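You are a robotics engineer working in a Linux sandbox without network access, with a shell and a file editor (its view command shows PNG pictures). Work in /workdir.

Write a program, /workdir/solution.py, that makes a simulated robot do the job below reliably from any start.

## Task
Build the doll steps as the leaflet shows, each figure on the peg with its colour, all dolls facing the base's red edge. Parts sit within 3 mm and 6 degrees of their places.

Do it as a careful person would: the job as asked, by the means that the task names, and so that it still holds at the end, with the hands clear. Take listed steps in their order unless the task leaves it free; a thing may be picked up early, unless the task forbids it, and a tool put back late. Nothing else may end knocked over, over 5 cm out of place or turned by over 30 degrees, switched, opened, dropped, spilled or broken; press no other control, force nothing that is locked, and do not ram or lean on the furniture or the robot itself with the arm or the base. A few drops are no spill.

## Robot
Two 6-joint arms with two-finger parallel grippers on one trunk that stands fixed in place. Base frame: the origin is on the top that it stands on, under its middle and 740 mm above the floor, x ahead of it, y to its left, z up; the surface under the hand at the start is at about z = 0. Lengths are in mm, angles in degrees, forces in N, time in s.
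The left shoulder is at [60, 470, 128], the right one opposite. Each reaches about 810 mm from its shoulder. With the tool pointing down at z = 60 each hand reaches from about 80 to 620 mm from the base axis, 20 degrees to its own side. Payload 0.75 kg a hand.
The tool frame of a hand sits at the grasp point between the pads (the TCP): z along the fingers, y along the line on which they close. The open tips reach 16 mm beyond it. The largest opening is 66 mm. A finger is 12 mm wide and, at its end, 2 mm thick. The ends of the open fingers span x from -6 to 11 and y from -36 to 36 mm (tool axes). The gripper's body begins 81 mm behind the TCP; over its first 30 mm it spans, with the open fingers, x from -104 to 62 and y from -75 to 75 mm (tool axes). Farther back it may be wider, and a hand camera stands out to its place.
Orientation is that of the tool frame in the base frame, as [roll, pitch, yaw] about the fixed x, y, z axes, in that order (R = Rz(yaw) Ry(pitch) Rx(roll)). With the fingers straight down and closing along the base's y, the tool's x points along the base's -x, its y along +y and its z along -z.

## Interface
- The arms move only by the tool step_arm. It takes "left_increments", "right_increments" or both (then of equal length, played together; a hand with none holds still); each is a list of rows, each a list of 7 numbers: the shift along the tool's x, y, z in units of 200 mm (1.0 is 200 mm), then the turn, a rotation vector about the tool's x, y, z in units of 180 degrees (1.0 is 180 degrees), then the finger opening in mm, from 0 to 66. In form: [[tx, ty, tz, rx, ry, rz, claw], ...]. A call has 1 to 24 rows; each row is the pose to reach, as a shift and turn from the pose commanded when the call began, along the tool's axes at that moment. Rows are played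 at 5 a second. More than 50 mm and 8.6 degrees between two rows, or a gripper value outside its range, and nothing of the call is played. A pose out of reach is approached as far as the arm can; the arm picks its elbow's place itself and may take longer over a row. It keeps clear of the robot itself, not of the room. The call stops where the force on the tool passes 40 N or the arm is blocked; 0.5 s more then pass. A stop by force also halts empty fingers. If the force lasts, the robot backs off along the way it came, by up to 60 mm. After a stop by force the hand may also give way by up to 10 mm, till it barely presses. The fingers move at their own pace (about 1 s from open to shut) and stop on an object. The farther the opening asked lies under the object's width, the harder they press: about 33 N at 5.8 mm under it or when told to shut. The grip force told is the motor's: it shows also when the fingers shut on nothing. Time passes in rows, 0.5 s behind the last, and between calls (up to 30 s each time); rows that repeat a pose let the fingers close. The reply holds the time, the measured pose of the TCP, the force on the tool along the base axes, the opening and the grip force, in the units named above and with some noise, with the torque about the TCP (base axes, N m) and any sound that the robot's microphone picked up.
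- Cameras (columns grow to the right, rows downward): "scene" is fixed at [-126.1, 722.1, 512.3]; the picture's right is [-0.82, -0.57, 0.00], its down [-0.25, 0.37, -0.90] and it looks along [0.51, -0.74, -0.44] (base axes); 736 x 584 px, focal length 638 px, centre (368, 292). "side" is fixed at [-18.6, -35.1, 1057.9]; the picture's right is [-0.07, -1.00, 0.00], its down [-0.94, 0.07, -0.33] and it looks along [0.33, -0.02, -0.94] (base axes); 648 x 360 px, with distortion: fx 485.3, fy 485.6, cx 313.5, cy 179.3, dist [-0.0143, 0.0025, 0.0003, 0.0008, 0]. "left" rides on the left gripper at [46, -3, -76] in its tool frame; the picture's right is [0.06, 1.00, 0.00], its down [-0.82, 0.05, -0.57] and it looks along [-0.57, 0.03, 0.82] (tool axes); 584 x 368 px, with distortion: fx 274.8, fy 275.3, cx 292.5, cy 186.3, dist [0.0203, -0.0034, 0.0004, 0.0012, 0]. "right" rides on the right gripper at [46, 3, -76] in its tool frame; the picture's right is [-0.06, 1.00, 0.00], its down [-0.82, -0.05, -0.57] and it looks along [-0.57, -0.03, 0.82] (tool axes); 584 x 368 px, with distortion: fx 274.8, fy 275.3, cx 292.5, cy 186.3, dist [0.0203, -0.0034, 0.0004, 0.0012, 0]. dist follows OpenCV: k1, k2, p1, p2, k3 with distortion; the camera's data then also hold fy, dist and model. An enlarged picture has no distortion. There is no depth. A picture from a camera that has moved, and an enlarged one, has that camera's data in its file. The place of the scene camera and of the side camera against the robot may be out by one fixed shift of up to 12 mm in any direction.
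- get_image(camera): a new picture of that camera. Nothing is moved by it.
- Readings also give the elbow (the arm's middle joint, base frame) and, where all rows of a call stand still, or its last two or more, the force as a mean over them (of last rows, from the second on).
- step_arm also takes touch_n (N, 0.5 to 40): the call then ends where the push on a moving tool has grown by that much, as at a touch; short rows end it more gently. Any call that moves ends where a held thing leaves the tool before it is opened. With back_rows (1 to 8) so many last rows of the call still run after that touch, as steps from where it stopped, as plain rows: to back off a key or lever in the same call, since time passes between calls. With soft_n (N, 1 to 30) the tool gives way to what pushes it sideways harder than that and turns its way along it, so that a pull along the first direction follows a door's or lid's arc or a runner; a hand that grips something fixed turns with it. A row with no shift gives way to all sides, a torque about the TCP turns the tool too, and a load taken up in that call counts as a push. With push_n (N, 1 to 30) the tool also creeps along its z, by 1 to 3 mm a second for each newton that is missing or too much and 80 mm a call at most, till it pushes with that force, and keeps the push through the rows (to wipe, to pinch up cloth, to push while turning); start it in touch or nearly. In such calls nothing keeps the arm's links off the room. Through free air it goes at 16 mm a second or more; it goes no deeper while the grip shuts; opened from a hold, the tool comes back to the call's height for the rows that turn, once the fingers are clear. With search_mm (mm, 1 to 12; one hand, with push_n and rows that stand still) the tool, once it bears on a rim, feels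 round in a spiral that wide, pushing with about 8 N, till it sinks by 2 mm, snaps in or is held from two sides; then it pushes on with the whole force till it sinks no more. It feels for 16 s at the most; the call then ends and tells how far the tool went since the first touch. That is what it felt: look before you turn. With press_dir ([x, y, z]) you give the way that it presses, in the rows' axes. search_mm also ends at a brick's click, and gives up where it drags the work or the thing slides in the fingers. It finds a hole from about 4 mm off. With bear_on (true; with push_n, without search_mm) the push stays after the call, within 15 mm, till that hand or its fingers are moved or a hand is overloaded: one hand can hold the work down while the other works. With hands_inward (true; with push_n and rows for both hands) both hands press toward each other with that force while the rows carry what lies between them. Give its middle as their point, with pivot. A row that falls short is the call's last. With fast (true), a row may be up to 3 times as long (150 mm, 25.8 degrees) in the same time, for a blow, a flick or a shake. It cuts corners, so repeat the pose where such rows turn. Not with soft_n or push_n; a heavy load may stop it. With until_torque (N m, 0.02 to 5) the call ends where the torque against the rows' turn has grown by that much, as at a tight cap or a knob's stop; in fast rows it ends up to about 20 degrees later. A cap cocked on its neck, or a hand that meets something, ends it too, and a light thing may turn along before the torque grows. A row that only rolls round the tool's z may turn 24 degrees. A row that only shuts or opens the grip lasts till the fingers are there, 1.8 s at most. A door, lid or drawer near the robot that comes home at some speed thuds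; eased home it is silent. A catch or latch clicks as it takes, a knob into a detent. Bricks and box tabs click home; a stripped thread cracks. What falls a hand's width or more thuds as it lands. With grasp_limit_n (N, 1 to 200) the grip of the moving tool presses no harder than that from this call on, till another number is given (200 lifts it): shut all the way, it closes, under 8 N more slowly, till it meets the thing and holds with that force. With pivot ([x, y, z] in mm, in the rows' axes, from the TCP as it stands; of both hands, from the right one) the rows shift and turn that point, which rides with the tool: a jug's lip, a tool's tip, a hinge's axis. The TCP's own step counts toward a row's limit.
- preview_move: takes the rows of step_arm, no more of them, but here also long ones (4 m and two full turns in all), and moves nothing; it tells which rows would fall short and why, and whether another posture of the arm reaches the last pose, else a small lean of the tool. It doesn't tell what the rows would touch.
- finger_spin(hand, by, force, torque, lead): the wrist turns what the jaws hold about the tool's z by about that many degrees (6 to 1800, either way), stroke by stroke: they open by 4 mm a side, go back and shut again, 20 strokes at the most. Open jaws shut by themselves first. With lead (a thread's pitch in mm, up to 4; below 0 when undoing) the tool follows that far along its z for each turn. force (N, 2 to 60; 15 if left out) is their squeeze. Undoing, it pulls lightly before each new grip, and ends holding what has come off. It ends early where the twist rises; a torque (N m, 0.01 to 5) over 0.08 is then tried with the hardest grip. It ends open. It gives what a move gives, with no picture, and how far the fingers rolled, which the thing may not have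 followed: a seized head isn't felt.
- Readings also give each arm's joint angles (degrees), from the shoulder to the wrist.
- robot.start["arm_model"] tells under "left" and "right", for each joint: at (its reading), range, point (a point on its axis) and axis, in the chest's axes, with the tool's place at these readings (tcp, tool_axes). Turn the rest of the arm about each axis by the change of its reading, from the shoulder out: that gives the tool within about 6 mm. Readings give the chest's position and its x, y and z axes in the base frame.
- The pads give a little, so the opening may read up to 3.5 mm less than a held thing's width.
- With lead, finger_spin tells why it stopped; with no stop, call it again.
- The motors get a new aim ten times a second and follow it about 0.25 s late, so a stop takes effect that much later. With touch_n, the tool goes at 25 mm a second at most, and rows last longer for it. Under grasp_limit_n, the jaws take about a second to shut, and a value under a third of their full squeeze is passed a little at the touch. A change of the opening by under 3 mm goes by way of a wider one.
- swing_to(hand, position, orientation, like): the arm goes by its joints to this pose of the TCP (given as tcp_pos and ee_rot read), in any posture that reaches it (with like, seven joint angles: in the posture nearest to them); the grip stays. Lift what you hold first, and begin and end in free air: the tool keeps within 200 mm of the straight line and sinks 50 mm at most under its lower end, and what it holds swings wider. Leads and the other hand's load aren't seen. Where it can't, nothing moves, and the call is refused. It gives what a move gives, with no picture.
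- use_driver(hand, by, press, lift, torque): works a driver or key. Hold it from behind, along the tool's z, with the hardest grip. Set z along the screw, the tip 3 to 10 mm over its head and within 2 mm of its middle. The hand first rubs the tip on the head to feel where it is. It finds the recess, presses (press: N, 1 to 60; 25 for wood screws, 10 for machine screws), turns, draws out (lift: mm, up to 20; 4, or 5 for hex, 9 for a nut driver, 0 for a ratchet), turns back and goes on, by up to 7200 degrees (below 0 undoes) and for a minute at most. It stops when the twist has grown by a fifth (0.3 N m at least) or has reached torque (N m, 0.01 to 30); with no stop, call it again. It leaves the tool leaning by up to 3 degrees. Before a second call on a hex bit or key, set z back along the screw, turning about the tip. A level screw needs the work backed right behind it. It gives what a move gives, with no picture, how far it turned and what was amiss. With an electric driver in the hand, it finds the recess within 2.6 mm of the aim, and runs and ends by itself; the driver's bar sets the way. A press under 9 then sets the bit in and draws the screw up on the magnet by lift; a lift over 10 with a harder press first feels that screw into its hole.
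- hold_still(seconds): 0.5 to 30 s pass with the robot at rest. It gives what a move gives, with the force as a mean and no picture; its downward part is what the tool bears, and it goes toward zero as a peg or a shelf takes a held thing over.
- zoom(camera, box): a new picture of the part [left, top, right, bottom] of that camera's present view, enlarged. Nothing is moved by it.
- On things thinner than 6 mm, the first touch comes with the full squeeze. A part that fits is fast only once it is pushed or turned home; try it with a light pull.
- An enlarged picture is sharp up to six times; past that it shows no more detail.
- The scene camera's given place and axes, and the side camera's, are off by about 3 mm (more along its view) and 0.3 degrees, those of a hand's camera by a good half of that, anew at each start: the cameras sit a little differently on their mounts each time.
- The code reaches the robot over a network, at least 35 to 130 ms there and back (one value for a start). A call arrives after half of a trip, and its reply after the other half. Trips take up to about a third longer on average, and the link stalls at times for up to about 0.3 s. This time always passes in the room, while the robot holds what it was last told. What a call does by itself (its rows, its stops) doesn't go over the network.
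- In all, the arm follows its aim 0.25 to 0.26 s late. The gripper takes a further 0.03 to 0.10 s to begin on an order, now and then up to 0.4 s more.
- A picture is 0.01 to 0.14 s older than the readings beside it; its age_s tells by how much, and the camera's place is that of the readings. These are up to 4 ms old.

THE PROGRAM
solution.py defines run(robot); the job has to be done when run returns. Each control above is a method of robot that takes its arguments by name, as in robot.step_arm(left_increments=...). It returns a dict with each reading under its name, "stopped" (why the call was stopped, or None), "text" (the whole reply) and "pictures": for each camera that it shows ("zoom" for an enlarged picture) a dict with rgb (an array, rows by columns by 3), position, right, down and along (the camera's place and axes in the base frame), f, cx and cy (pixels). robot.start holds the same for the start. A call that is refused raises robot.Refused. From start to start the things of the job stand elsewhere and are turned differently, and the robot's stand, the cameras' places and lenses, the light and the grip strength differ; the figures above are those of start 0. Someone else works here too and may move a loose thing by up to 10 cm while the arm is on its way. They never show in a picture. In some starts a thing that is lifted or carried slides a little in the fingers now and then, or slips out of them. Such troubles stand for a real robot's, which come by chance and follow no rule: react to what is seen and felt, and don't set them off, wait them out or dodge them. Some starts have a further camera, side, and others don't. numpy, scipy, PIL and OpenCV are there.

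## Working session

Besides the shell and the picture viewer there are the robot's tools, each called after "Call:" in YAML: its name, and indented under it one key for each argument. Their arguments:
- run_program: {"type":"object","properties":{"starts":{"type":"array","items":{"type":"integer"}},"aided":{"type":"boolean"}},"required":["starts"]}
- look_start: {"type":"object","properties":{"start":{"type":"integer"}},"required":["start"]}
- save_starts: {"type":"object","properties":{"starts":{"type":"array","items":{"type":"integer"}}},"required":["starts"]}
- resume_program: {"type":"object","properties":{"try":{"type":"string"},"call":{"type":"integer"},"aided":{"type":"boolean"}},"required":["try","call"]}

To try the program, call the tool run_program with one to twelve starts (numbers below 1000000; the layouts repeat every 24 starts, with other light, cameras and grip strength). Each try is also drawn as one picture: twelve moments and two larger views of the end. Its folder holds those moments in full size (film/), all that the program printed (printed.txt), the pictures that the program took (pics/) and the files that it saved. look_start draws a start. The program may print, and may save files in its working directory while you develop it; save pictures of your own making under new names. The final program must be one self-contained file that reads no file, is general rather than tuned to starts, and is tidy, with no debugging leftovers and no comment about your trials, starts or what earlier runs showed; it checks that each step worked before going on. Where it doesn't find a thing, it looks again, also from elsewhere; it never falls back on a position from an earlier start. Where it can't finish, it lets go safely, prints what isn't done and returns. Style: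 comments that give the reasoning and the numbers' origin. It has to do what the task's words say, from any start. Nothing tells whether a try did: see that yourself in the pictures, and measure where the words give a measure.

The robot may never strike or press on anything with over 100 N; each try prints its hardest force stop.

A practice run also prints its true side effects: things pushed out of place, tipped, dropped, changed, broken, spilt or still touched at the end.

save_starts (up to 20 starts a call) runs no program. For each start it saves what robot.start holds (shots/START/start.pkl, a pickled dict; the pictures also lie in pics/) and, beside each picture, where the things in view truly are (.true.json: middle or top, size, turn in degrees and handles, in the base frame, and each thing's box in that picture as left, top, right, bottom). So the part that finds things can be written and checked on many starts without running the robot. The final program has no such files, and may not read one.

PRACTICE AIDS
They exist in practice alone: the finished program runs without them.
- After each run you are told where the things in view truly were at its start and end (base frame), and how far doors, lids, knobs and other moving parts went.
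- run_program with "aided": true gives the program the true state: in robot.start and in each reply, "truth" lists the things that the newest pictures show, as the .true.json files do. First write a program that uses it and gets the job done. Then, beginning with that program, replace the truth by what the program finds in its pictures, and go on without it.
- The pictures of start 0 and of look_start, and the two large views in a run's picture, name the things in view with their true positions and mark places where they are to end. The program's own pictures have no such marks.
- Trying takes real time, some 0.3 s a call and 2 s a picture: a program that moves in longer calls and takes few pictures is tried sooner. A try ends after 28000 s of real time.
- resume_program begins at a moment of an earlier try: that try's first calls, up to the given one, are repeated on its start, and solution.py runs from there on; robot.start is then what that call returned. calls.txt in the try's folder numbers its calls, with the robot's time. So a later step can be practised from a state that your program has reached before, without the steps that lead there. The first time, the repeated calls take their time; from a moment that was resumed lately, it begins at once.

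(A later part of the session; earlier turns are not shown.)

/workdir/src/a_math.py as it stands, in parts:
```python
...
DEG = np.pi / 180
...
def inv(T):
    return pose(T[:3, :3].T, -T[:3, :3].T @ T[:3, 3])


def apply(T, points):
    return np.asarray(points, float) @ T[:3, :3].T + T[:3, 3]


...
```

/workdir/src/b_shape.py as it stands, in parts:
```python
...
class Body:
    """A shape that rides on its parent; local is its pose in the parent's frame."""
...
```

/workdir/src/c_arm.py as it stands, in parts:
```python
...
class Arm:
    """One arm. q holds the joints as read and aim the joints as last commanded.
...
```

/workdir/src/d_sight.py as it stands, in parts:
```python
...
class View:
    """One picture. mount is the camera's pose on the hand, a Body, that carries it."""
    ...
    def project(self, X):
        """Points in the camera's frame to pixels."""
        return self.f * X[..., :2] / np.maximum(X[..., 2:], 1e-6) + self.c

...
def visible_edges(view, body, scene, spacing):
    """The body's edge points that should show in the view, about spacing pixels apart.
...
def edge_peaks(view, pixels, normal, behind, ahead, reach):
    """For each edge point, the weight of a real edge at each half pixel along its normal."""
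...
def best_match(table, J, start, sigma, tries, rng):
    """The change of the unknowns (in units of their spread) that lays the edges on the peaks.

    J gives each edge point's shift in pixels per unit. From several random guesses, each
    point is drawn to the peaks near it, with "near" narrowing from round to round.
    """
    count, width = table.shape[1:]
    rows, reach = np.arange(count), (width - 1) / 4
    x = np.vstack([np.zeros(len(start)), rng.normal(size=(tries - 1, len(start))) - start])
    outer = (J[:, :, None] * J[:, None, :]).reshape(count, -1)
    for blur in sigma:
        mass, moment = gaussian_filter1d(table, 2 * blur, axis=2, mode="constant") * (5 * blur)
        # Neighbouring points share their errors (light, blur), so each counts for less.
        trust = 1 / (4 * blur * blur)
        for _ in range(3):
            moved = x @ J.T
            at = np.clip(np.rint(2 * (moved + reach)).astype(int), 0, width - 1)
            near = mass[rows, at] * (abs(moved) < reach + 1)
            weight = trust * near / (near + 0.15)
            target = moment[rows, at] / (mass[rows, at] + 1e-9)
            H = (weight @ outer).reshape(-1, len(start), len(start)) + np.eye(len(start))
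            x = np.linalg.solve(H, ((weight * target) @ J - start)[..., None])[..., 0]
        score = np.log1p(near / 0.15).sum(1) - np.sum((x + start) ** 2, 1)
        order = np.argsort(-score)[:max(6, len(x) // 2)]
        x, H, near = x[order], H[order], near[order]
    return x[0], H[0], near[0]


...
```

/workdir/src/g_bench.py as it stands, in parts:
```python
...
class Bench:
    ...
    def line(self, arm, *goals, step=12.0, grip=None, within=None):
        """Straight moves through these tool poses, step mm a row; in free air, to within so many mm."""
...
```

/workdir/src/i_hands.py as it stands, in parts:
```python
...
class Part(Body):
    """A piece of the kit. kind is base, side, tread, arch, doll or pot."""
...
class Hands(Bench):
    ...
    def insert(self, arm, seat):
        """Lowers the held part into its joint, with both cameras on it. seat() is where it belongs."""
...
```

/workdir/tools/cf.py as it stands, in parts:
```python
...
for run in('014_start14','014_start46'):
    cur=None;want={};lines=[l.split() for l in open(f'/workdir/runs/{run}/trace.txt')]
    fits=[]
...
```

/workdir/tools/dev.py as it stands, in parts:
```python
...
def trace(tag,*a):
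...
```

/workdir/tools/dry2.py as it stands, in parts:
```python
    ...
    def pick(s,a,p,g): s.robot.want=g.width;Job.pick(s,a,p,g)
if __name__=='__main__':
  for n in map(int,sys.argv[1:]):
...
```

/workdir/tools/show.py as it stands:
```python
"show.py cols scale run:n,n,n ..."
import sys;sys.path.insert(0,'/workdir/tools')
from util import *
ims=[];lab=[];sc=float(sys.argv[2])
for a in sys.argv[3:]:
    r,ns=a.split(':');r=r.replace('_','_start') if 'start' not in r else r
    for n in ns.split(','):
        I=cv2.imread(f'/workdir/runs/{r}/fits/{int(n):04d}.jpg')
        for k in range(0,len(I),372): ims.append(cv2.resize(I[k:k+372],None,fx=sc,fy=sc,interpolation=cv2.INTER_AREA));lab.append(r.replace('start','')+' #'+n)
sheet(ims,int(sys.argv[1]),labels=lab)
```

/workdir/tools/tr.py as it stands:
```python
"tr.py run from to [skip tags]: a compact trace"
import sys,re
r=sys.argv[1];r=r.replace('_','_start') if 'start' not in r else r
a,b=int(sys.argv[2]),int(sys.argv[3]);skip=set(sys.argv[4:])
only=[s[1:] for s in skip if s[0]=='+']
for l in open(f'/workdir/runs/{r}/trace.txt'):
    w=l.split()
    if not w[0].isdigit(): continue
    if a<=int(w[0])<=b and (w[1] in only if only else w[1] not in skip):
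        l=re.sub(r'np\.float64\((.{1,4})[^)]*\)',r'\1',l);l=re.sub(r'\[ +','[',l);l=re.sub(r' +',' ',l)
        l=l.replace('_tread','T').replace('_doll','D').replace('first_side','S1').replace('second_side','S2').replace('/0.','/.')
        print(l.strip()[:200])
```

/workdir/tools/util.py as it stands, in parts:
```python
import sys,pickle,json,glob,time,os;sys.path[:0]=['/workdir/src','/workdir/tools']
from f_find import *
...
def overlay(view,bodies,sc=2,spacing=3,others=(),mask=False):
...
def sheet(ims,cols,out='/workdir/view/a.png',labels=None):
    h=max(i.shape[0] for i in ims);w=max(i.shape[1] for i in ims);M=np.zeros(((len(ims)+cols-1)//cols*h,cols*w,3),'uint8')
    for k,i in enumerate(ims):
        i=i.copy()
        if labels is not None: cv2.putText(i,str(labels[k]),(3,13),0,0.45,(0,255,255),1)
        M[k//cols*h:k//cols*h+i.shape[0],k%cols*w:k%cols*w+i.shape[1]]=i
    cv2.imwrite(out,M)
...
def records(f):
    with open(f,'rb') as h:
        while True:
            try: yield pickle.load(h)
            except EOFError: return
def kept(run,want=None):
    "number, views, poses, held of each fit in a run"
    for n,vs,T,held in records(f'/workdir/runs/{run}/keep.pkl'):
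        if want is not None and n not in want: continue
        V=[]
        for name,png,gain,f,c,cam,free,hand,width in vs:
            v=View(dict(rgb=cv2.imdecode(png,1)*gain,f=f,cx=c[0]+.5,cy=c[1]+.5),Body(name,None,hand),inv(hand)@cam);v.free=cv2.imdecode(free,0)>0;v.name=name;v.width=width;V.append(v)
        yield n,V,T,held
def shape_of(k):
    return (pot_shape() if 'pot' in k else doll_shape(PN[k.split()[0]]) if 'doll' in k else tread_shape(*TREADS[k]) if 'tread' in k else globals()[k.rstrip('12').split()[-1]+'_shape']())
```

```bash
cd /workdir; python3 tools/show.py 3 0.8 015_14:226,227,228,231,240 015_18:108,109; python3 tools/tr.py 015_18 500 561 | cut -c1-150; python3 tools/tr.py 015_14 950 984 | cut -c1-150
```

```text
501 fit #99 rl 0.82 tray:234/.96 S2:194/.79 arch:7/.00 base:142/.75
501 err second side [-0.19 0.35 0.68 -0.6 -0.27 0.24]
505 line right [0.3 -1.53 -7.6 ] [-0.2 0.59 0.37 0.23 -0.18 -0.38] [4.8 5. 0.2]
507 fit #100 lr 0.89 tray:237/.94 S2:240/.93 base:140/.84
507 check second side [0.04 0.1 -0.45 0.14 -0.4 0.03] 0.00
507 check green tread [-78.4 343.58 -37.85 -0.28 0.19 -60.19] 0.00
508 take green tread left [0. 0. 13. -1.23 159.86 6.98] 0.50
516 fit #101 l 0.90 tray:111/.82 S2:48/.88 greenT:479/.96 redT:202/.97 arch:52/.50 base:164/.88
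517 line left [-1.05 -0.58 -0.07] [-0.15 -0.1 0.15 0.03 -0.05 0.11] [-3. 1.1 0.9]
517 settle 0 [-1.15 -0.54] -0.10
519 line left [0.61 0.3 1.13] [0.1 -0.16 0.03 -0.12 -0.06 0.43] [-0.1 0. 1.8]
520 fit #102 l 0.92 tray:71/.77 S2:25/.88 greenT:639/.97 redT:72/.99 arch:56/.61 base:76/1.00
520 settle 0 [1.37 -0.36] 1.10
521 settle 1 [0.48 -0.12] 0.70
521 at grasp [-0.4 0.62 -0.59 -0.11 -0.14 0.57]
526 width 51.40
529 line left [-0.26 1.09 -4.01] [-0.01 0.45 0.12 0.34 -0.23 -0.2 ] [0.2 0.2 -4.2]
530 fit #103 l 0.94 tray:97/.87 S2:48/.90 greenT:630/.99 redT:198/.99 base:119/.77
540 face right 75 [62, 210, 1.0]
541 detour right 22 3
549 fit #104 lr 0.93 tray:100/.81 S1:70/.97 S2:95/.87 greenT:951/.96 arch:64/.89 base:100/.95
549 err green tread [0.42 -7.91 32.36 2.29 -0.09 0.69]
553 line left [0.36 -1.42 -5.4 ] [0.04 0.7 -0.28 -0.16 -0.25 0.18] [1.9 -8.9 6.8]
556 fit #105 lr 0.93 tray:92/.84 S1:52/.85 S2:102/.83 greenT:987/.97 arch:83/.88 base:45/.80
556 err green tread [-2.88 -0.81 11.34 0.51 -1.49 -0.25]
556 settle 0 [-2.92 2.21 -3.38 1.32] -4.60
559 settle 1 [0.04 0.3 -0.26 -0.19] -4.80
561 settle 2 [0.09 0.16 -0.01 0.05] -4.70
950 fit #227 l 0.73 tray:222/.86 S2:31/.74 redT:64/.23 arch:100/.84 base:14/1.00
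950 settle 0 [0.8 0.6] 0.90
950 at grasp [0.21 0.8 -1.1 -0.33 0.12 0.38]
954 width 7.00
958 line left [-0.52 0.97 -5.35] [-0.05 0.46 0.24 0.39 -0.09 0.06] [0.9 0.5 -4.3]
960 fit #228 l 0.73 tray:163/.88 arch:26/.00 base:6/1.00
960 fit #229 l 0.68 tray:124/.85 arch:23/.00 base:6/1.00
960 fit #230 l 0.73 tray:164/.87 arch:25/.00 base:6/1.00
960 TROUBLE arch the arch is not where it was
964 line left [0.62 1.17 -5.8 ] [0.07 0.54 0.26 0.22 -0.29 0.18] [-0.3 0. -3.1]
964 aside arch [471.63 291.22 29. ] -90.36 1.00
966 face right 45 [50, 320, 1.0]
972 fit #231 lr 0.60 tray:378/.76 arch:309/.43 base:8/.88
972 fit #232 lr 0.60 tray:379/.75 arch:310/.42 base:8/.88
972 fit #233 lr 0.60 tray:380/.75 arch:312/.43 base:8/.88
976 line left [4.16 0.94 12.61] [0.39 -0.85 -1.06 -0.31 0.55 -0.56] [-0.7 1.2 17.8]
981 line left [0.06 0.6 -3.95] [-0.1 0.52 -0.11 0.47 0.2 -0.3 ] [0.3 -0.3 -3.1]
984 line right [0.96 -0.5 -13.05] [-0.06 0.84 0.55 -0.22 -0.11 0.35] [1.8 6.4 -1. ]
984 face left -90 [45, 290, 1.0]
```

View /workdir/view/a.png

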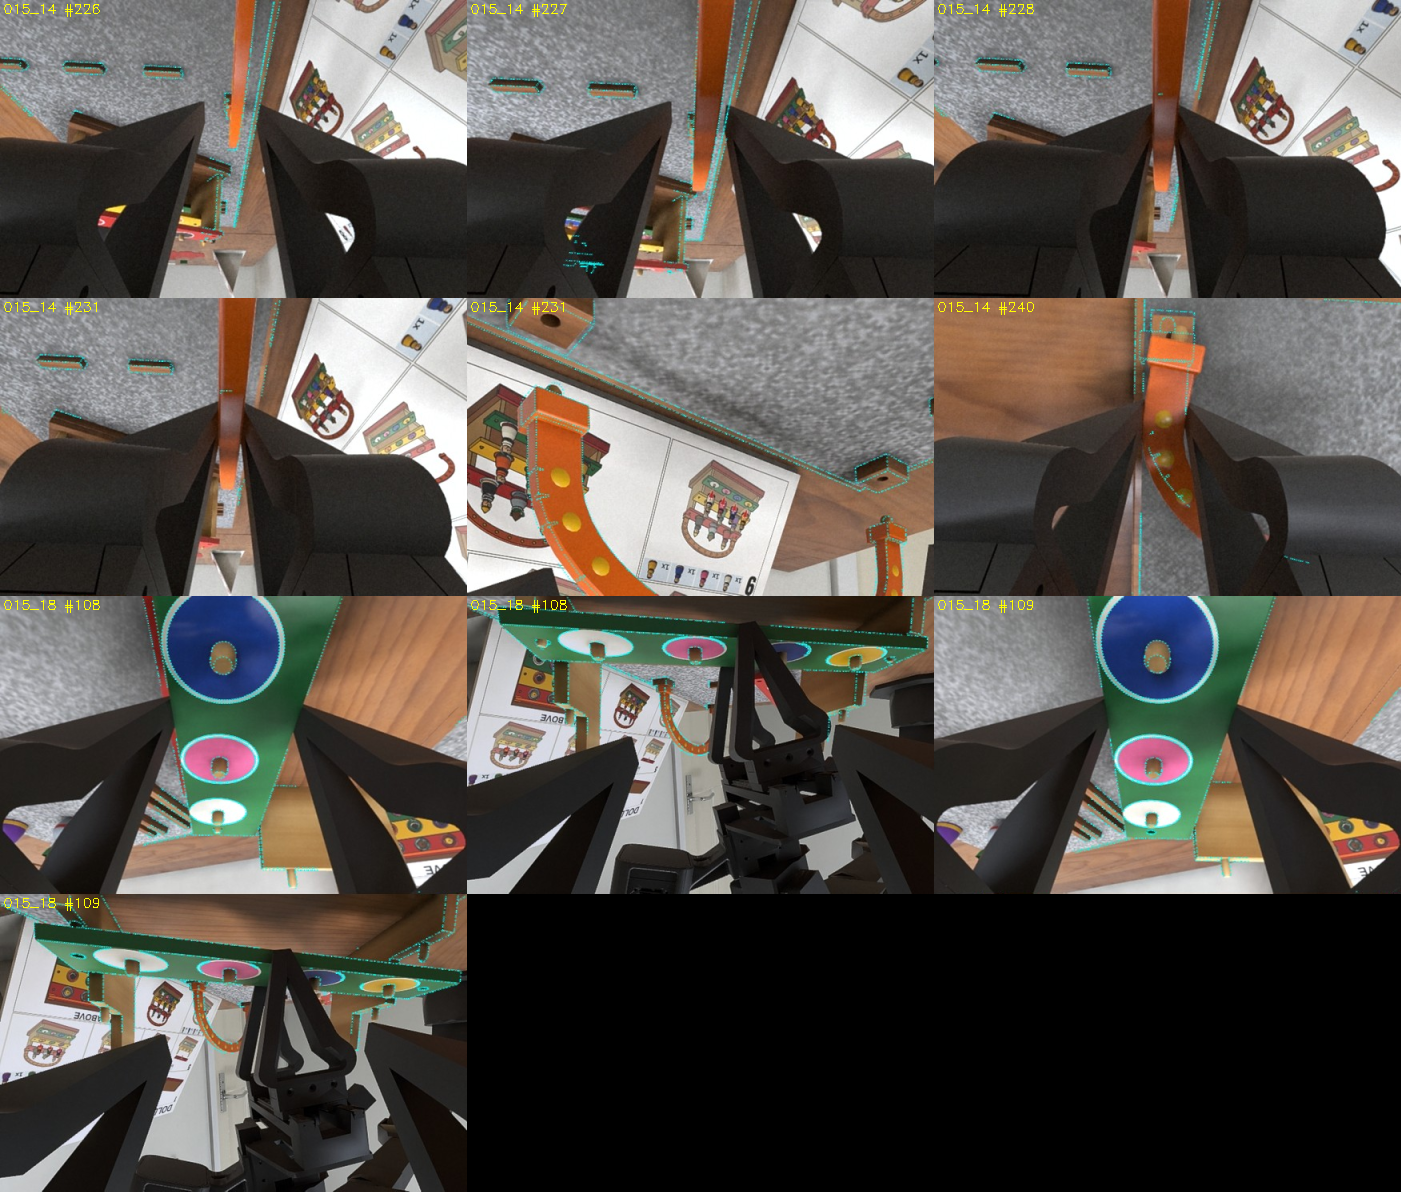

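```bash
cd /workdir; cat > tools/lag.py <<'EOF'
import sys;sys.path.insert(0,'/workdir/tools')
from util import *
import matplotlib;matplotlib.use('Agg');import matplotlib.pyplot as plt
EOF
python3 tools/lag.py; cat > tools/lag.py <<'EOF'
import sys;sys.path.insert(0,'/workdir/tools')
from util import *
from c_arm import *
def load(run):
    out={'left':[],'right':[]}
    for name,part,q,force,way,held in records(f'/workdir/runs/{run}/plays.pkl'): out[name].append((part,q,force,way,held))
    return out
def mk(name):
    a=Arm.__new__(Arm);a.shoulder=np.array([60,470. if name=='left' else -470.,128]);return a
def table(run,name):
    "rows: lag, dq, daim last, load, q, n, held"
    a=mk(name);P=load(run)[name];R=[]
    for (p0,q0,*_),(p,q,f,w,h) in zip(P,P[1:]):
        A=np.vstack([p0[-1:],p]);d=np.diff(A,axis=0)
        R.append(np.array([q-p[-1],q-q0,A[-1]-A[max(len(A)-4,0)],a.load(q)*DEG,q,np.full(6,len(p)*DEG),np.full(6,h*DEG),A[-1]-A[0]])/DEG)
    return np.array(R)
def plot(X,Y,C,xr,yr,w=460,h=300):
    I=np.full((h,w,3),255,'uint8')
    for y in np.arange(np.ceil(yr[0]*2)/2,yr[1],.5):
        v=int((yr[1]-y)/(yr[1]-yr[0])*h);cv2.line(I,(0,v),(w,v),(150,150,150) if y==0 else (225,225,225),1);cv2.putText(I,'%.1f'%y,(w-30,v),0,.35,(0,0,0))
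    for x,y,c in zip(X,Y,C): cv2.circle(I,(int((x-xr[0])/(xr[1]-xr[0])*w),int((yr[1]-y)/(yr[1]-yr[0])*h)),1,c,-1)
    return I
if __name__=='__main__':
    ims=[];lab=[]
    for run in ('015_start5','015_start14','015_start18'):
      for name in ('right',):
        R=table(run,name)
        for j in (1,2,4):
            m=abs(R[:,1,j])>.15
            C=[(255,0,0) if d>0 else (0,0,255) for d in R[m,1,j]]
            xr=(R[:,3,j].min(),R[:,3,j].max());ims.append(plot(R[m,3,j],R[m,0,j],C,xr,(-1,3)));lab.append(f'{run} {name} q{j} load {xr[0]:.1f}..{xr[1]:.1f}')
    for I,l in zip(ims,lab): cv2.putText(I,l,(3,13),0,.45,(0,0,0))
    sheet(ims,3)
EOF
python3 tools/lag.py
```

```text
Traceback (most recent call last):
  File "/workdir/tools/lag.py", line 3, in <module>
    import matplotlib;matplotlib.use('Agg');import matplotlib.pyplot as plt
    ^^^^^^^^^^^^^^^^^
ModuleNotFoundError: No module named 'matplotlib'
```

View /workdir/view/a.png

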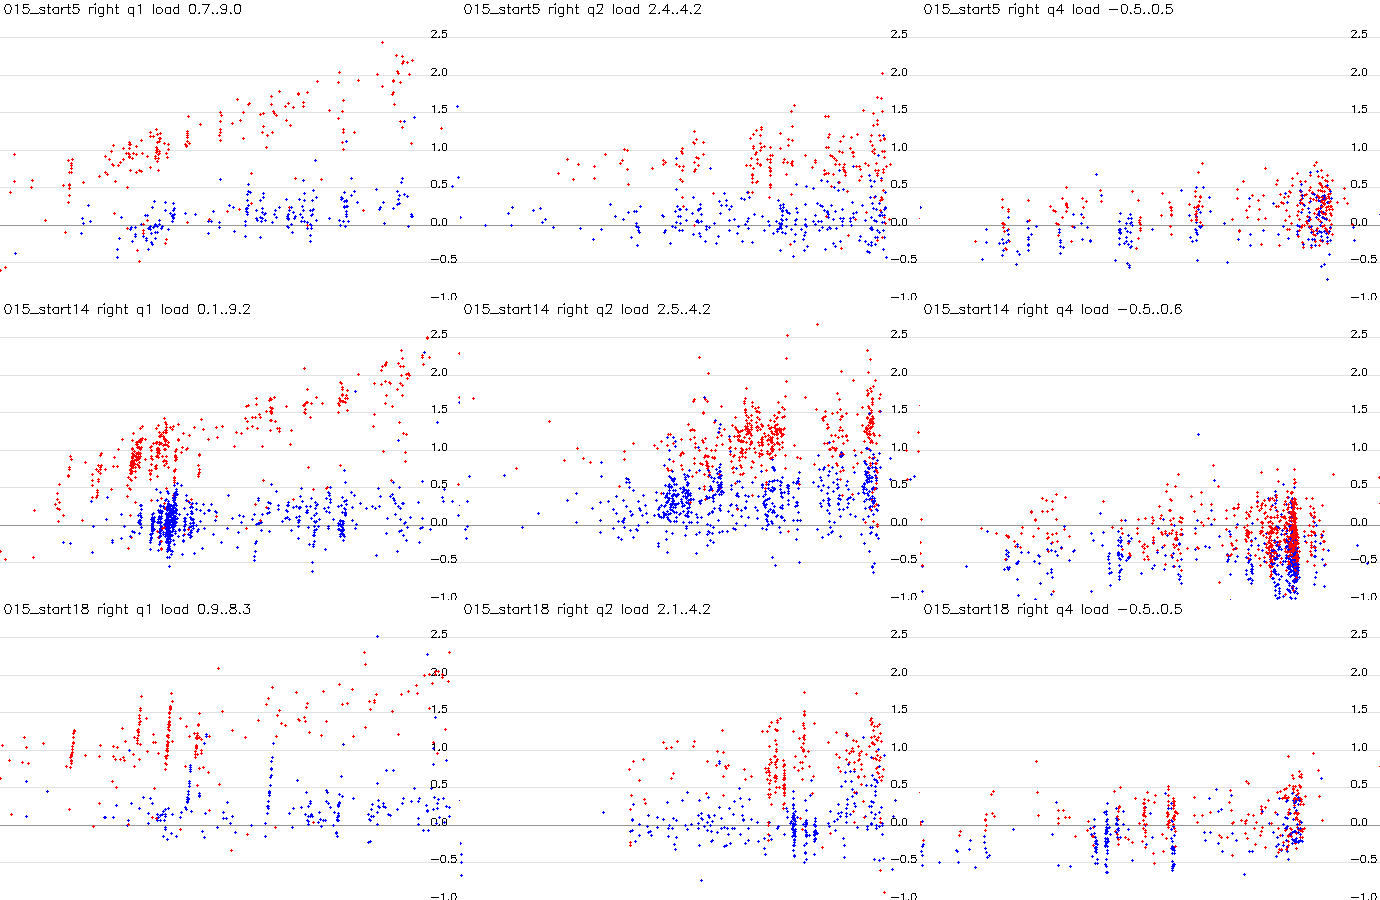

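```bash
cd /workdir; cat > tools/lag2.py <<'EOF'
from lag import *
ims=[];lab=[]
for run in ('015_start5','015_start14','015_start18'):
  for name in ('right',):
    R=table(run,name)
    for j in (0,2,4):
        m=abs(R[:,1,j])>.15
        C=[(255,0,0) if d>0 else (0,0,255) for d in R[m,1,j]]
        ims.append(plot(np.flatnonzero(m),R[m,0,j],C,(0,len(R)),(-1.5,2)));lab.append(f'{run} {name} q{j} n {len(R)}')
for I,l in zip(ims,lab): cv2.putText(I,l,(3,13),0,.45,(0,0,0))
sheet(ims,3)
EOF
cd tools; python3 lag2.py; cd ..; head -c 1500 runs/015_start5/calls.txt; grep -n "swing" runs/015_start5/calls.txt | cut -c1-200; python3 tools/tr.py 015_5 2230 2280 | cut -c1-150
```

```text
1 0.8 s swing_to
2 1.6 s swing_to
3 4.1 s step_arm
4 6.7 s step_arm
5 6.8 s zoom
6 9.6 s step_arm
7 9.7 s zoom
8 13.0 s step_arm
9 13.1 s zoom
10 18.6 s step_arm
11 19.4 s step_arm
12 19.5 s zoom
13 21.1 s step_arm
14 21.2 s zoom
15 25.4 s step_arm
16 28.4 s step_arm
17 28.5 s zoom
18 31.4 s step_arm
19 31.4 s zoom
20 33.1 s step_arm
21 33.1 s zoom
22 36.0 s step_arm
23 36.1 s zoom
24 38.5 s step_arm
25 38.6 s zoom
26 40.2 s step_arm
27 40.3 s zoom
28 44.5 s step_arm
29 44.6 s zoom
30 72.2 s step_arm
31 72.2 s zoom
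32 72.5 s zoom
33 76.7 s step_arm
34 76.8 s zoom
35 78.4 s step_arm
36 79.2 s step_arm
37 80.0 s step_arm
38 80.8 s step_arm
39 81.6 s step_arm
40 82.5 s step_arm
41 83.9 s step_arm
42 84.0 s zoom
43 85.0 s step_arm
44 86.1 s step_arm
45 86.9 s step_arm
46 89.1 s step_arm
47 89.2 s zoom
48 89.5 s zoom
49 95.5 s step_arm
50 97.3 s step_arm
51 97.4 s zoom
52 98.9 s step_arm
53 100.5 s step_arm
54 101.9 s step_arm
55 103.9 s step_arm
56 104.0 s zoom
57 108.4 s step_arm
58 108.5 s zoom
59 113.3 s step_arm
60 113.4 s zoom
61 115.1 s step_arm
62 116.5 s step_arm
63 116.6 s zoom
64 117.5 s step_arm
65 118.3 s step_arm
66 119.1 s step_arm
67 119.9 s step_arm
68 120.7 s step_arm
69 121.5 s step_arm
70 122.5 s step_arm
71 123.3 s step_arm
72 124.9 s step_arm
73 125.0 s zoom
74 126.9 s step_arm
75 127.0 s zoom
76 129.0 s step_arm
77 129.1 s zoom
78 131.2 s step_arm
79 131.3 s zoom
80 133.6 s step_arm
81 133.7 s zoom
82 135.9 s step_arm
83 136.0 s zoom
84 137.9 s step_arm
85 11:1 0.8 s swing_to
2:2 1.6 s swing_to
1004:1004 1350.9 s swing_to
2233 face right 0 [0, 140, 1.0]
2237 fit #320 r 0.80 tray:185/.88 blueD:41/.61
2238 fit #321 r 0.64 tray:121/1.00 blueD:155/.39
2238 facing blue doll 175.41 6.57 0.05
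2238 check blue doll [200.67 -385.28 -74.57 0.15 -0.01 6.47] 6.57
2238 take blue doll right [0. 0. 50. -113.44 113.44 25.15] 0.00
2245 fit #322 r 0.76 tray:108/.86 S2:29/.66 greenT:37/.62 yellowT:25/.64 redT:25/.88 base:68/.93 blueD:71/.69
2246 line right [-0.37 -1.33 1.33] [-0.47 -0.62 0.03 -0.11 0.18 -0.36] [0.2 0.2 1.7]
2246 settle 0 [-1.18 -0.77] 1.30
2247 line right [-4.09 -8.63 18.35] [-3.59 -3.66 -2.13 -2.31 6.04 0.17] [0.9 -0.8 1.9]
2249 fit #323 r 0.73 tray:88/.83 S2:28/.79 greenT:16/.69 yellowT:12/.75 redT:24/.79 base:47/.81 blueD:95/.66
2249 settle 0 [-7.15 -5.88] 17.70
2250 settle 1 [-7.29 -5.82] 17.50
2250 settle 2 [-7.41 -5.7 ] 17.40
2252 settle 3 [-7.54 -5.58] 17.30
2252 settle 4 [-7.64 -5.57] 17.20
2253 settle 5 [-7.44 -5.46] 17.00
2254 settle 6 [-7.5 -5.13] 17.00
2255 settle 7 [-7.48 -5.14] 16.90
2255 settle 8 [-7.62 -5.02] 16.90
2256 settle 9 [-7.54 -5.06] 16.70
2257 at grasp [0.63 0.85 -18.66 0.14 -0.09 -0.05]
2259 width 17.20
2262 line right [-2.49 -13.9 23.58] [-4.57 -2.53 -3.67 -1.37 5.54 -2.3 ] [1.1 1. -2.9]
2263 fit #324 r 0.56 tray:78/.77 S1:14/.00 S2:28/.86 greenT:28/.25 yellowT:20/.25 redT:17/.24 arch:26/.35 base:27/.81 blueD:78/.68
2265 fit #325 r 0.65 tray:97/.82 blueD:157/.59
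2265 facing blue doll -6.19 14.45 0.54
2273 TROUBLE blue doll the right arm fell short of its goal
2280 line right [-0.94 0.2 -4.73] [0. 0.39 0.26 0.3 -0.1 -0.16] [-0.1 0.9 -3.2]
2280 aside blue doll [235. -190. 18.] -32.01 1.00
```

View /workdir/view/a.png

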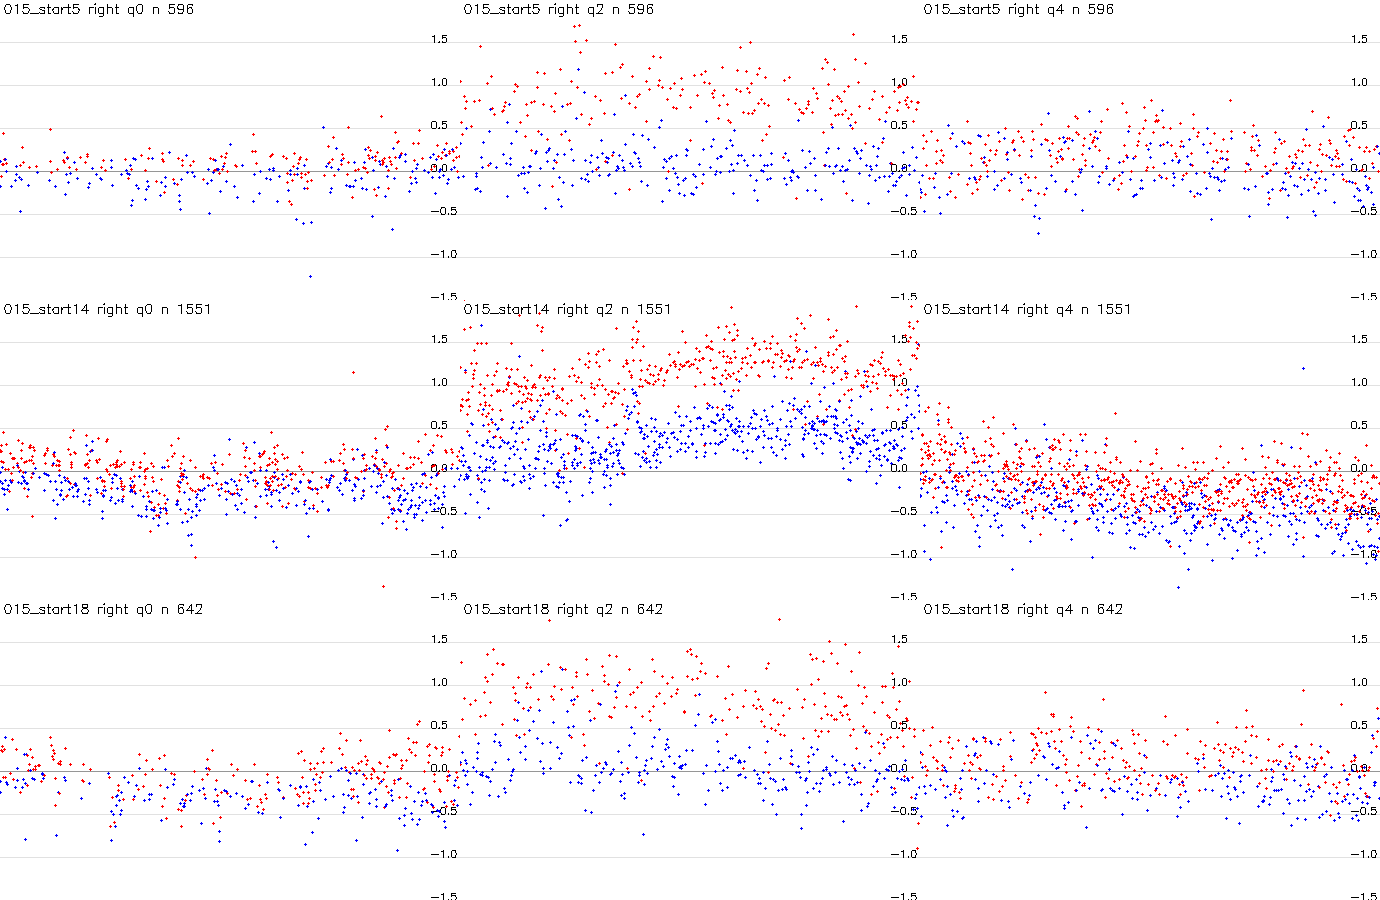

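```bash
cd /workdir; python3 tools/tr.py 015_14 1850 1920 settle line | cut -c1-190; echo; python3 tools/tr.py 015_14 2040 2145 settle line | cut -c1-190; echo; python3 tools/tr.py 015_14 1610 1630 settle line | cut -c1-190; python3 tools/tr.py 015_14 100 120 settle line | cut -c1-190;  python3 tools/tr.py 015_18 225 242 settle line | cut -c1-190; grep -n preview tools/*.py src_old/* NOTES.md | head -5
```

```text
1851 fit #333 r 0.78 tray:173/.87 S1:10/.00 redT:704/.82 redD:189/.60
1851 facing red doll -0.92 6.37 0.58
1851 check red doll [-0.4 0.1 0. 0. -0. 0.87] 1.50
1852 face right 75 [0, 140, 1.0]
1858 fit #334 r 0.84 tray:148/.81 base:130/.95 orangeD:41/.78
1860 fit #335 r 0.65 tray:107/.93 orangeD:130/.47
1860 facing orange doll 85.93 12.57 0.00
1860 check orange doll [-56.46 -362.87 -108.39 -0.16 -0.08 -115.62] 12.57
1860 take orange doll right [0. 0. 50. -113.44 113.44 25.15] 0.00
1867 fit #336 r 0.55 tray:103/.60 orangeD:73/.55
1872 fit #337 r 0.62 tray:109/.67 orangeD:110/.63
1872 at grasp [-0.37 0.14 -0.11 -0.57 0.6 0.44]
1875 width 19.20
1879 fit #338 r 0.61 tray:57/.74 orangeD:87/.60
1881 fit #339 r 0.65 tray:84/.58 orangeD:144/.74
1881 facing orange doll -3.44 10.90 0.56
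1891 face left -15 [62, 170, 1.0]
1892 detour left 22 4
1908 fit #340 rl 0.46 tray:30/.87 S1:7/1.00 S2:124/.35 yellowT:796/.52 redT:135/.68 base:30/1.00 arch:249/.02 orangeD:196/.58
1908 err orange doll [0.3 0.83 30.03 -0.49 0.31 0.2 ]
1916 fit #341 rl 0.31 tray:23/.65 S1:9/.89 S2:91/.54 yellowT:776/.23 redT:105/.78 base:34/.94 arch:249/.02 orangeD:205/.49
1916 err orange doll [3.58 -1.92 15.95 -7.9 -2.22 -0.53]
1916 TROUBLE orange doll the place for the orange doll has changed

2053 fit #354 rl 0.62 tray:104/.85 S2:47/.81 greenT:57/.49 yellowT:498/.62 redT:590/.86 base:6/.83 arch:216/.06 orangeD:228/.44
2053 err orange doll [1.56 -2.59 13.95 -4.56 -0.37 -0.35]
2084 fit #355 rl 0.61 tray:132/.81 S2:46/.74 greenT:55/.36 yellowT:473/.64 redT:572/.85 base:8/.88 arch:224/.07 orangeD:232/.42
2084 err orange doll [0.3 0.27 13.16 -0.02 -0.27 0.02]
2090 entered [0.96 1.47 12.28 0.19 -0.11 0.12] [-2.6 -3.1 7.7]
2101 fit #356 rl 0.62 tray:136/.80 S2:43/.79 greenT:63/.30 yellowT:540/.71 redT:600/.84 base:13/.92 arch:245/.08 orangeD:237/.41
2101 err orange doll [-1.27 0.31 5.88 -2.95 2.56 0.57]
2101 BLOCKED
2115 fit #357 rl 0.62 tray:159/.82 S2:45/.78 greenT:55/.22 yellowT:537/.73 redT:564/.82 base:12/.83 arch:252/.07 orangeD:239/.39
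2115 err orange doll [-0.89 0.13 6.04 -0.81 0.5 0.33]
2129 fit #358 rl 0.62 tray:155/.80 S2:49/.69 greenT:49/.18 yellowT:490/.73 redT:580/.83 base:12/.92 arch:254/.07 orangeD:231/.44
2129 err orange doll [0.48 0.1 11.11 0.78 -0.32 0.12]
2133 entered [0.17 0.84 6.05 0.51 -0.22 -0.06] [-0.7 -2.1 1.1]
2141 fit #359 rl 0.59 tray:170/.79 S2:39/.64 greenT:51/.22 yellowT:624/.71 redT:517/.81 base:14/.71 arch:280/.06 orangeD:224/.33
2142 fit #360 rl 0.59 tray:168/.79 S2:39/.64 greenT:57/.28 yellowT:625/.71 redT:518/.80 base:14/.79 arch:272/.06 orangeD:224/.35
2143 fit #361 rl 0.59 tray:168/.79 S2:39/.62 greenT:57/.28 yellowT:627/.71 redT:516/.80 base:14/.79 arch:272/.06 orangeD:222/.35
2143 TROUBLE orange doll the orange doll is not where it was

1614 fit #296 lr 0.67 tray:95/.76 S2:36/.47 yellowT:16/.44 redT:579/.90 arch:204/.06 blackD:195/.70
1617 fit #297 r 0.62 tray:79/.65 S2:31/.29 yellowT:19/.32 redT:558/.84 base:7/1.00 arch:148/.09 blackD:177/.46
1617 facing black doll -5.08 4.51 0.54
1617 check black doll [-0.39 -0.26 0.03 0. -0. 1.11] 1.50
1617 check pot [-86.96 -208.65 -145.06 -0.07 0.1 -160.39] 0.00
1617 take pot right [0. 0. 23. -113.44 113.44 25.15] 0.00
1626 fit #298 r 0.73 tray:150/.97 S1:12/.92 greenT:99/.67 base:100/.87 pot:102/.33
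1626 fit #299 r 0.73 tray:150/.99 S1:12/.92 greenT:99/.66 base:100/.88 pot:102/.32
1627 fit #300 r 0.72 tray:150/.97 S1:12/.92 greenT:99/.64 base:101/.87 pot:101/.31
1627 TROUBLE pot the pot is not where it was
107 fit #27 r 0.73 tray:41/1.00 base:102/.93 purpleD:77/.40
108 fit #28 r 0.43 tray:50/1.00 purpleD:187/.30
108 fit #29 r 0.46 tray:50/1.00 purpleD:187/.34
108 fit #30 r 0.47 tray:50/1.00 purpleD:185/.35
108 facing purple doll -150.64 4.17 0.01
109 take purple doll right [0. 0. 50. -163.95 43.93 36.35] 1.00
112 fit #31 r 0.73 tray:127/.68 yellowT:76/.87 redT:15/.80 arch:16/.00 base:125/1.00 purpleD:73/.48
115 fit #32 r 0.57 tray:111/.66 yellowT:116/.67 redT:10/.80 arch:9/.00 base:53/1.00 purpleD:116/.26
116 fit #33 r 0.57 tray:111/.66 yellowT:116/.67 redT:11/.82 arch:9/.00 base:54/1.00 purpleD:117/.26
116 fit #34 r 0.56 tray:112/.65 yellowT:116/.67 redT:10/.80 arch:9/.00 base:51/1.00 purpleD:119/.26
116 TROUBLE purple doll the purple doll is not where it was
228 fit #54 r 0.88 tray:295/.91
230 found pot [361.26 -155.24 48. ] 0.00 0.79 2.00
231 face right 105 [15, 140, 1.0]
239 fit #55 r 0.82 tray:77/.78 greenT:95/.89 yellowT:80/.91 redT:46/.96 arch:30/.77 base:219/.99 pot:105/.36
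240 fit #56 r 0.51 base:154/1.00 pot:264/.25
240 fit #57 r 0.52 base:156/1.00 pot:264/.26
240 fit #58 r 0.52 base:155/1.00 pot:263/.26
240 TROUBLE pot the pot is not where it wasgrep: src_old/__pycache__: Is a directory
```

```bash
cd /workdir; python3 tools/show.py 3 0.8 015_14:32,298,340,341,359 015_18:56
```

```text
(no output)
```

View /workdir/view/a.png

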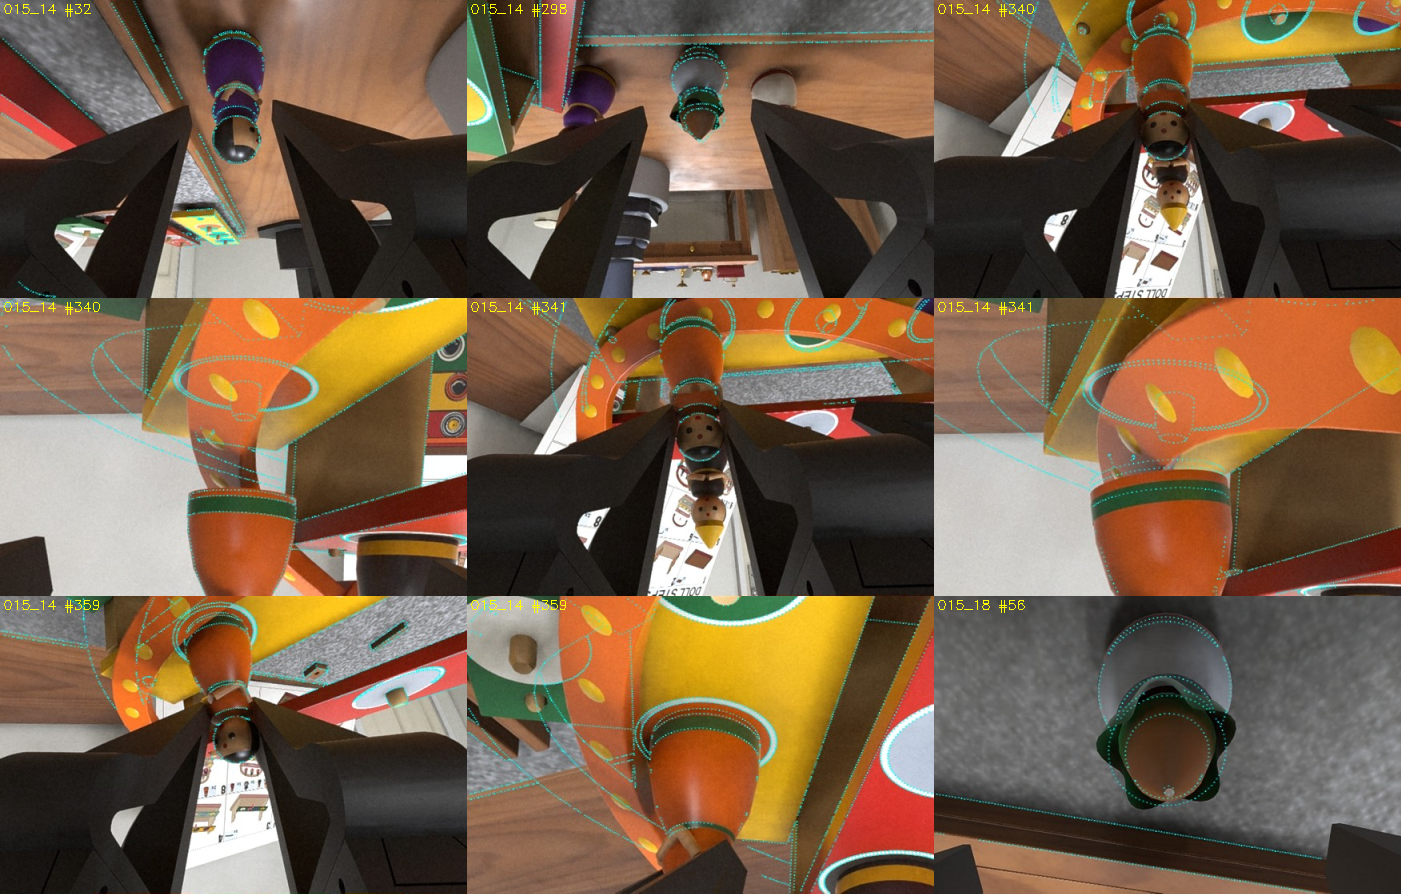

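```bash
cd /workdir; cat > tools/fb0.py <<'EOF'
"collects single-figure fits of a run into a small data set"
from util import *
import re
out=[]
for run in sys.argv[2:]:
    want={};count={}
    L=[l.split() for l in open(f'/workdir/runs/{run}/trace.txt')]
    prev=None
    for k,w in enumerate(L):
        if len(w)>2 and w[1]=='fit':
            f=[x for x in w[5:] if '_doll:' in x or x.startswith('pot:')]
            key=(w[3],f[0].split(':')[0]) if f else None
            nxt=L[k+1] if k+1<len(L) else ['','','','']
            again=prev==key and L[k-1][1]=='fit' and int(w[0])-int(L[k-1][0])<=1 and f and abs(int(f[0].split(':')[1].split('/')[0])-pn)<12
            prev=key
            if f: pn=int(f[0].split(':')[1].split('/')[0])
            if f and not again:
                nm=f[0].split(':')[0].replace('_',' ');count[nm]=count.get(nm,0)+1
                if count[nm]<=22 and not ('start14' in run and int(w[0])>1850 and 'orange' in nm): want[int(w[2][1:])]=(nm,f[0].split(':')[1])
    for n,vs,T,held in records(f'/workdir/runs/{run}/keep.pkl'):
        if n in want: out.append((run,n,want[n],vs,T,held))
    print(run,len(want))
with open(sys.argv[1],'wb') as f:
    for o in out: pickle.dump(o,f)
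EOF
cd tools; python3 fb0.py /tmp/figs.pkl 015_start0 015_start5 015_start14 015_start18; ls -la /tmp/figs.pkl
cat > fb.py <<'EOF'
from util import *
from i_hands import Part
SH={}
def body(k,T):
    if k not in SH: SH[k]=shape_of(k)
    b=Part(k,'doll' if 'doll' in k else 'pot' if k=='pot' else k.split()[-1],SH[k]);b.local=T;return b
def views_of(vs):
    V=[]
    for name,png,gain,f,c,cam,free,hand,width in vs:
        v=View(dict(rgb=cv2.imdecode(png,1)*gain,f=f,cx=c[0]+.5,cy=c[1]+.5),Body(name,None,hand),inv(hand)@cam);v.free=cv2.imdecode(free,0)>0;v.name=name;v.width=width;V.append(v)
    return V
def cases(step=1,first=0,f='/tmp/figs.pkl'):
    for i,(run,n,(nm,s),vs,T,held) in enumerate(records(f)):
        if i%step!=first: continue
        B={k:body(k,t) for k,t in T.items()}
        yield run[4:].replace('start','')+':%d'%n,s,views_of(vs),B[nm],list(B.values()),nm in held
EOF
cat > fb1.py <<'EOF'
from fb import *
import collections
names='NOTHING WOOD PALE FELT RED GREEN YELLOW ORANGE WHITE PINK BLUE PURPLE BLACK GREY SKIN BROWN PEG HEAD HOLE'.split()
S=collections.defaultdict(list)
import d_sight
lk=d_sight.likeness
for tag,s,V,p,scene,held in cases(2):
    for v in V:
        pts,px,nrm,b,a=visible_edges(v,p,scene,6)
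        if not len(pts): continue
        t=edge_peaks(v,px,nrm,b,a,3)[0];near=gaussian_filter1d(t,1.6,axis=1,mode='constant')[:,t.shape[1]//2]*4
        d_sight.likeness=lambda r,p:1.0
        t=edge_peaks(v,px,nrm,b,a,3)[0];raw=gaussian_filter1d(t,1.6,axis=1,mode='constant')[:,t.shape[1]//2]*4
        d_sight.likeness=lk
        for q,n,r,x,y in zip(pts,near,raw,b,a):
            z=q[2];zb=[0,1,2,6,12,20,27,30,36,41,45,50,56,59,70]
            S[p.kind,zb[np.searchsorted(zb,z+.01,'right')-1],'same' if x==y else 'rim' if abs(np.array([0,1.5,5.5,28,29.3,40,12,16,33.5,46,56.5])-z).min()<.01 else 'sil'].append((n>.15,r>.15))
for k in sorted(S):
    if len(S[k])>60: print(k,len(S[k]),np.mean(S[k],0))
EOF
time python3 fb1.py
```

```text
015_start0 16
015_start5 178
015_start14 180
015_start18 175
-rw-r--r-- 1 agent agent 218971881 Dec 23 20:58 /tmp/figs.pkl
('doll', 0, 'rim') 1903 [0.35 0.62]
('doll', 0, 'same') 1290 [0.32 0.53]
('doll', 1, 'rim') 3890 [0.73 0.94]
('doll', 1, 'sil') 101 [0.64 0.92]
('doll', 2, 'rim') 6013 [0.69 0.95]
('doll', 2, 'same') 206 [0.59 0.8 ]
('doll', 2, 'sil') 126 [0.85 0.97]
('doll', 6, 'same') 150 [0.35 0.55]
('doll', 6, 'sil') 990 [0.58 0.85]
('doll', 12, 'sil') 528 [0.27 0.4 ]
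('doll', 20, 'same') 71 [0.51 0.62]
('doll', 20, 'sil') 1241 [0.44 0.65]
('doll', 27, 'rim') 5961 [0.27 0.63]
('doll', 30, 'sil') 290 [0.21 0.52]
('doll', 36, 'rim') 188 [0.54 0.86]
('doll', 36, 'same') 3008 [0.57 0.66]
('doll', 36, 'sil') 899 [0.35 0.68]
('doll', 41, 'sil') 1489 [0.8  0.96]
('doll', 45, 'sil') 1448 [0.78 0.88]
('doll', 50, 'sil') 1514 [0.76 0.83]
('doll', 56, 'rim') 454 [0.6  0.74]
('doll', 56, 'sil') 1834 [0.88 0.94]
('doll', 59, 'same') 439 [0.81 0.86]
('doll', 59, 'sil') 749 [0.85 0.91]
('pot', 0, 'rim') 82 [0.56 0.96]
('pot', 12, 'rim') 781 [0.66 0.83]
('pot', 12, 'sil') 98 [0.72 0.85]
('pot', 20, 'sil') 70 [0.46 0.66]
('pot', 27, 'same') 71 [0.61 0.73]
('pot', 30, 'rim') 246 [0.41 0.76]
('pot', 30, 'same') 247 [0.57 0.72]
('pot', 36, 'rim') 62 [0.05 0.34]
('pot', 45, 'rim') 709 [0.06 0.4 ]
('pot', 45, 'same') 262 [0.03 0.52]
('pot', 45, 'sil') 70 [0.23 0.81]
('pot', 50, 'sil') 176 [0.65 0.88]
('pot', 56, 'sil') 63 [0.97 1.  ]
real	0m5.127s
user	0m5.178s
sys	0m0.112s
```

```bash
cd /workdir/tools; cat > fb2.py <<'EOF'
from fb import *
ims=[];lab=[]
for tag,s,V,p,scene,held in cases():
    if p.name!=sys.argv[1]: continue
    for v in V:
        px=v.project(apply(inv(v.camera)@p.T,p.shape.points));lo,hi=px.min(0),px.max(0);m=(lo+hi)/2;h=max(hi-lo)*.6
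        if h<float(sys.argv[2]): continue
        I=overlay(v,[p],2,8,[b for b in scene if b is not p]);k=280/(4*h)
        ims.append(cv2.warpAffine(I,np.array([[k,0,140-k*2*m[0]],[0,k,140-k*2*m[1]]]),(280,280),flags=cv2.INTER_AREA));lab.append(tag+' '+s)
ims=ims[::max(1,len(ims)//15)][:15];print(len(lab))
sheet(ims,5)
EOF
python3 fb2.py pot 95
```

```text
32
```

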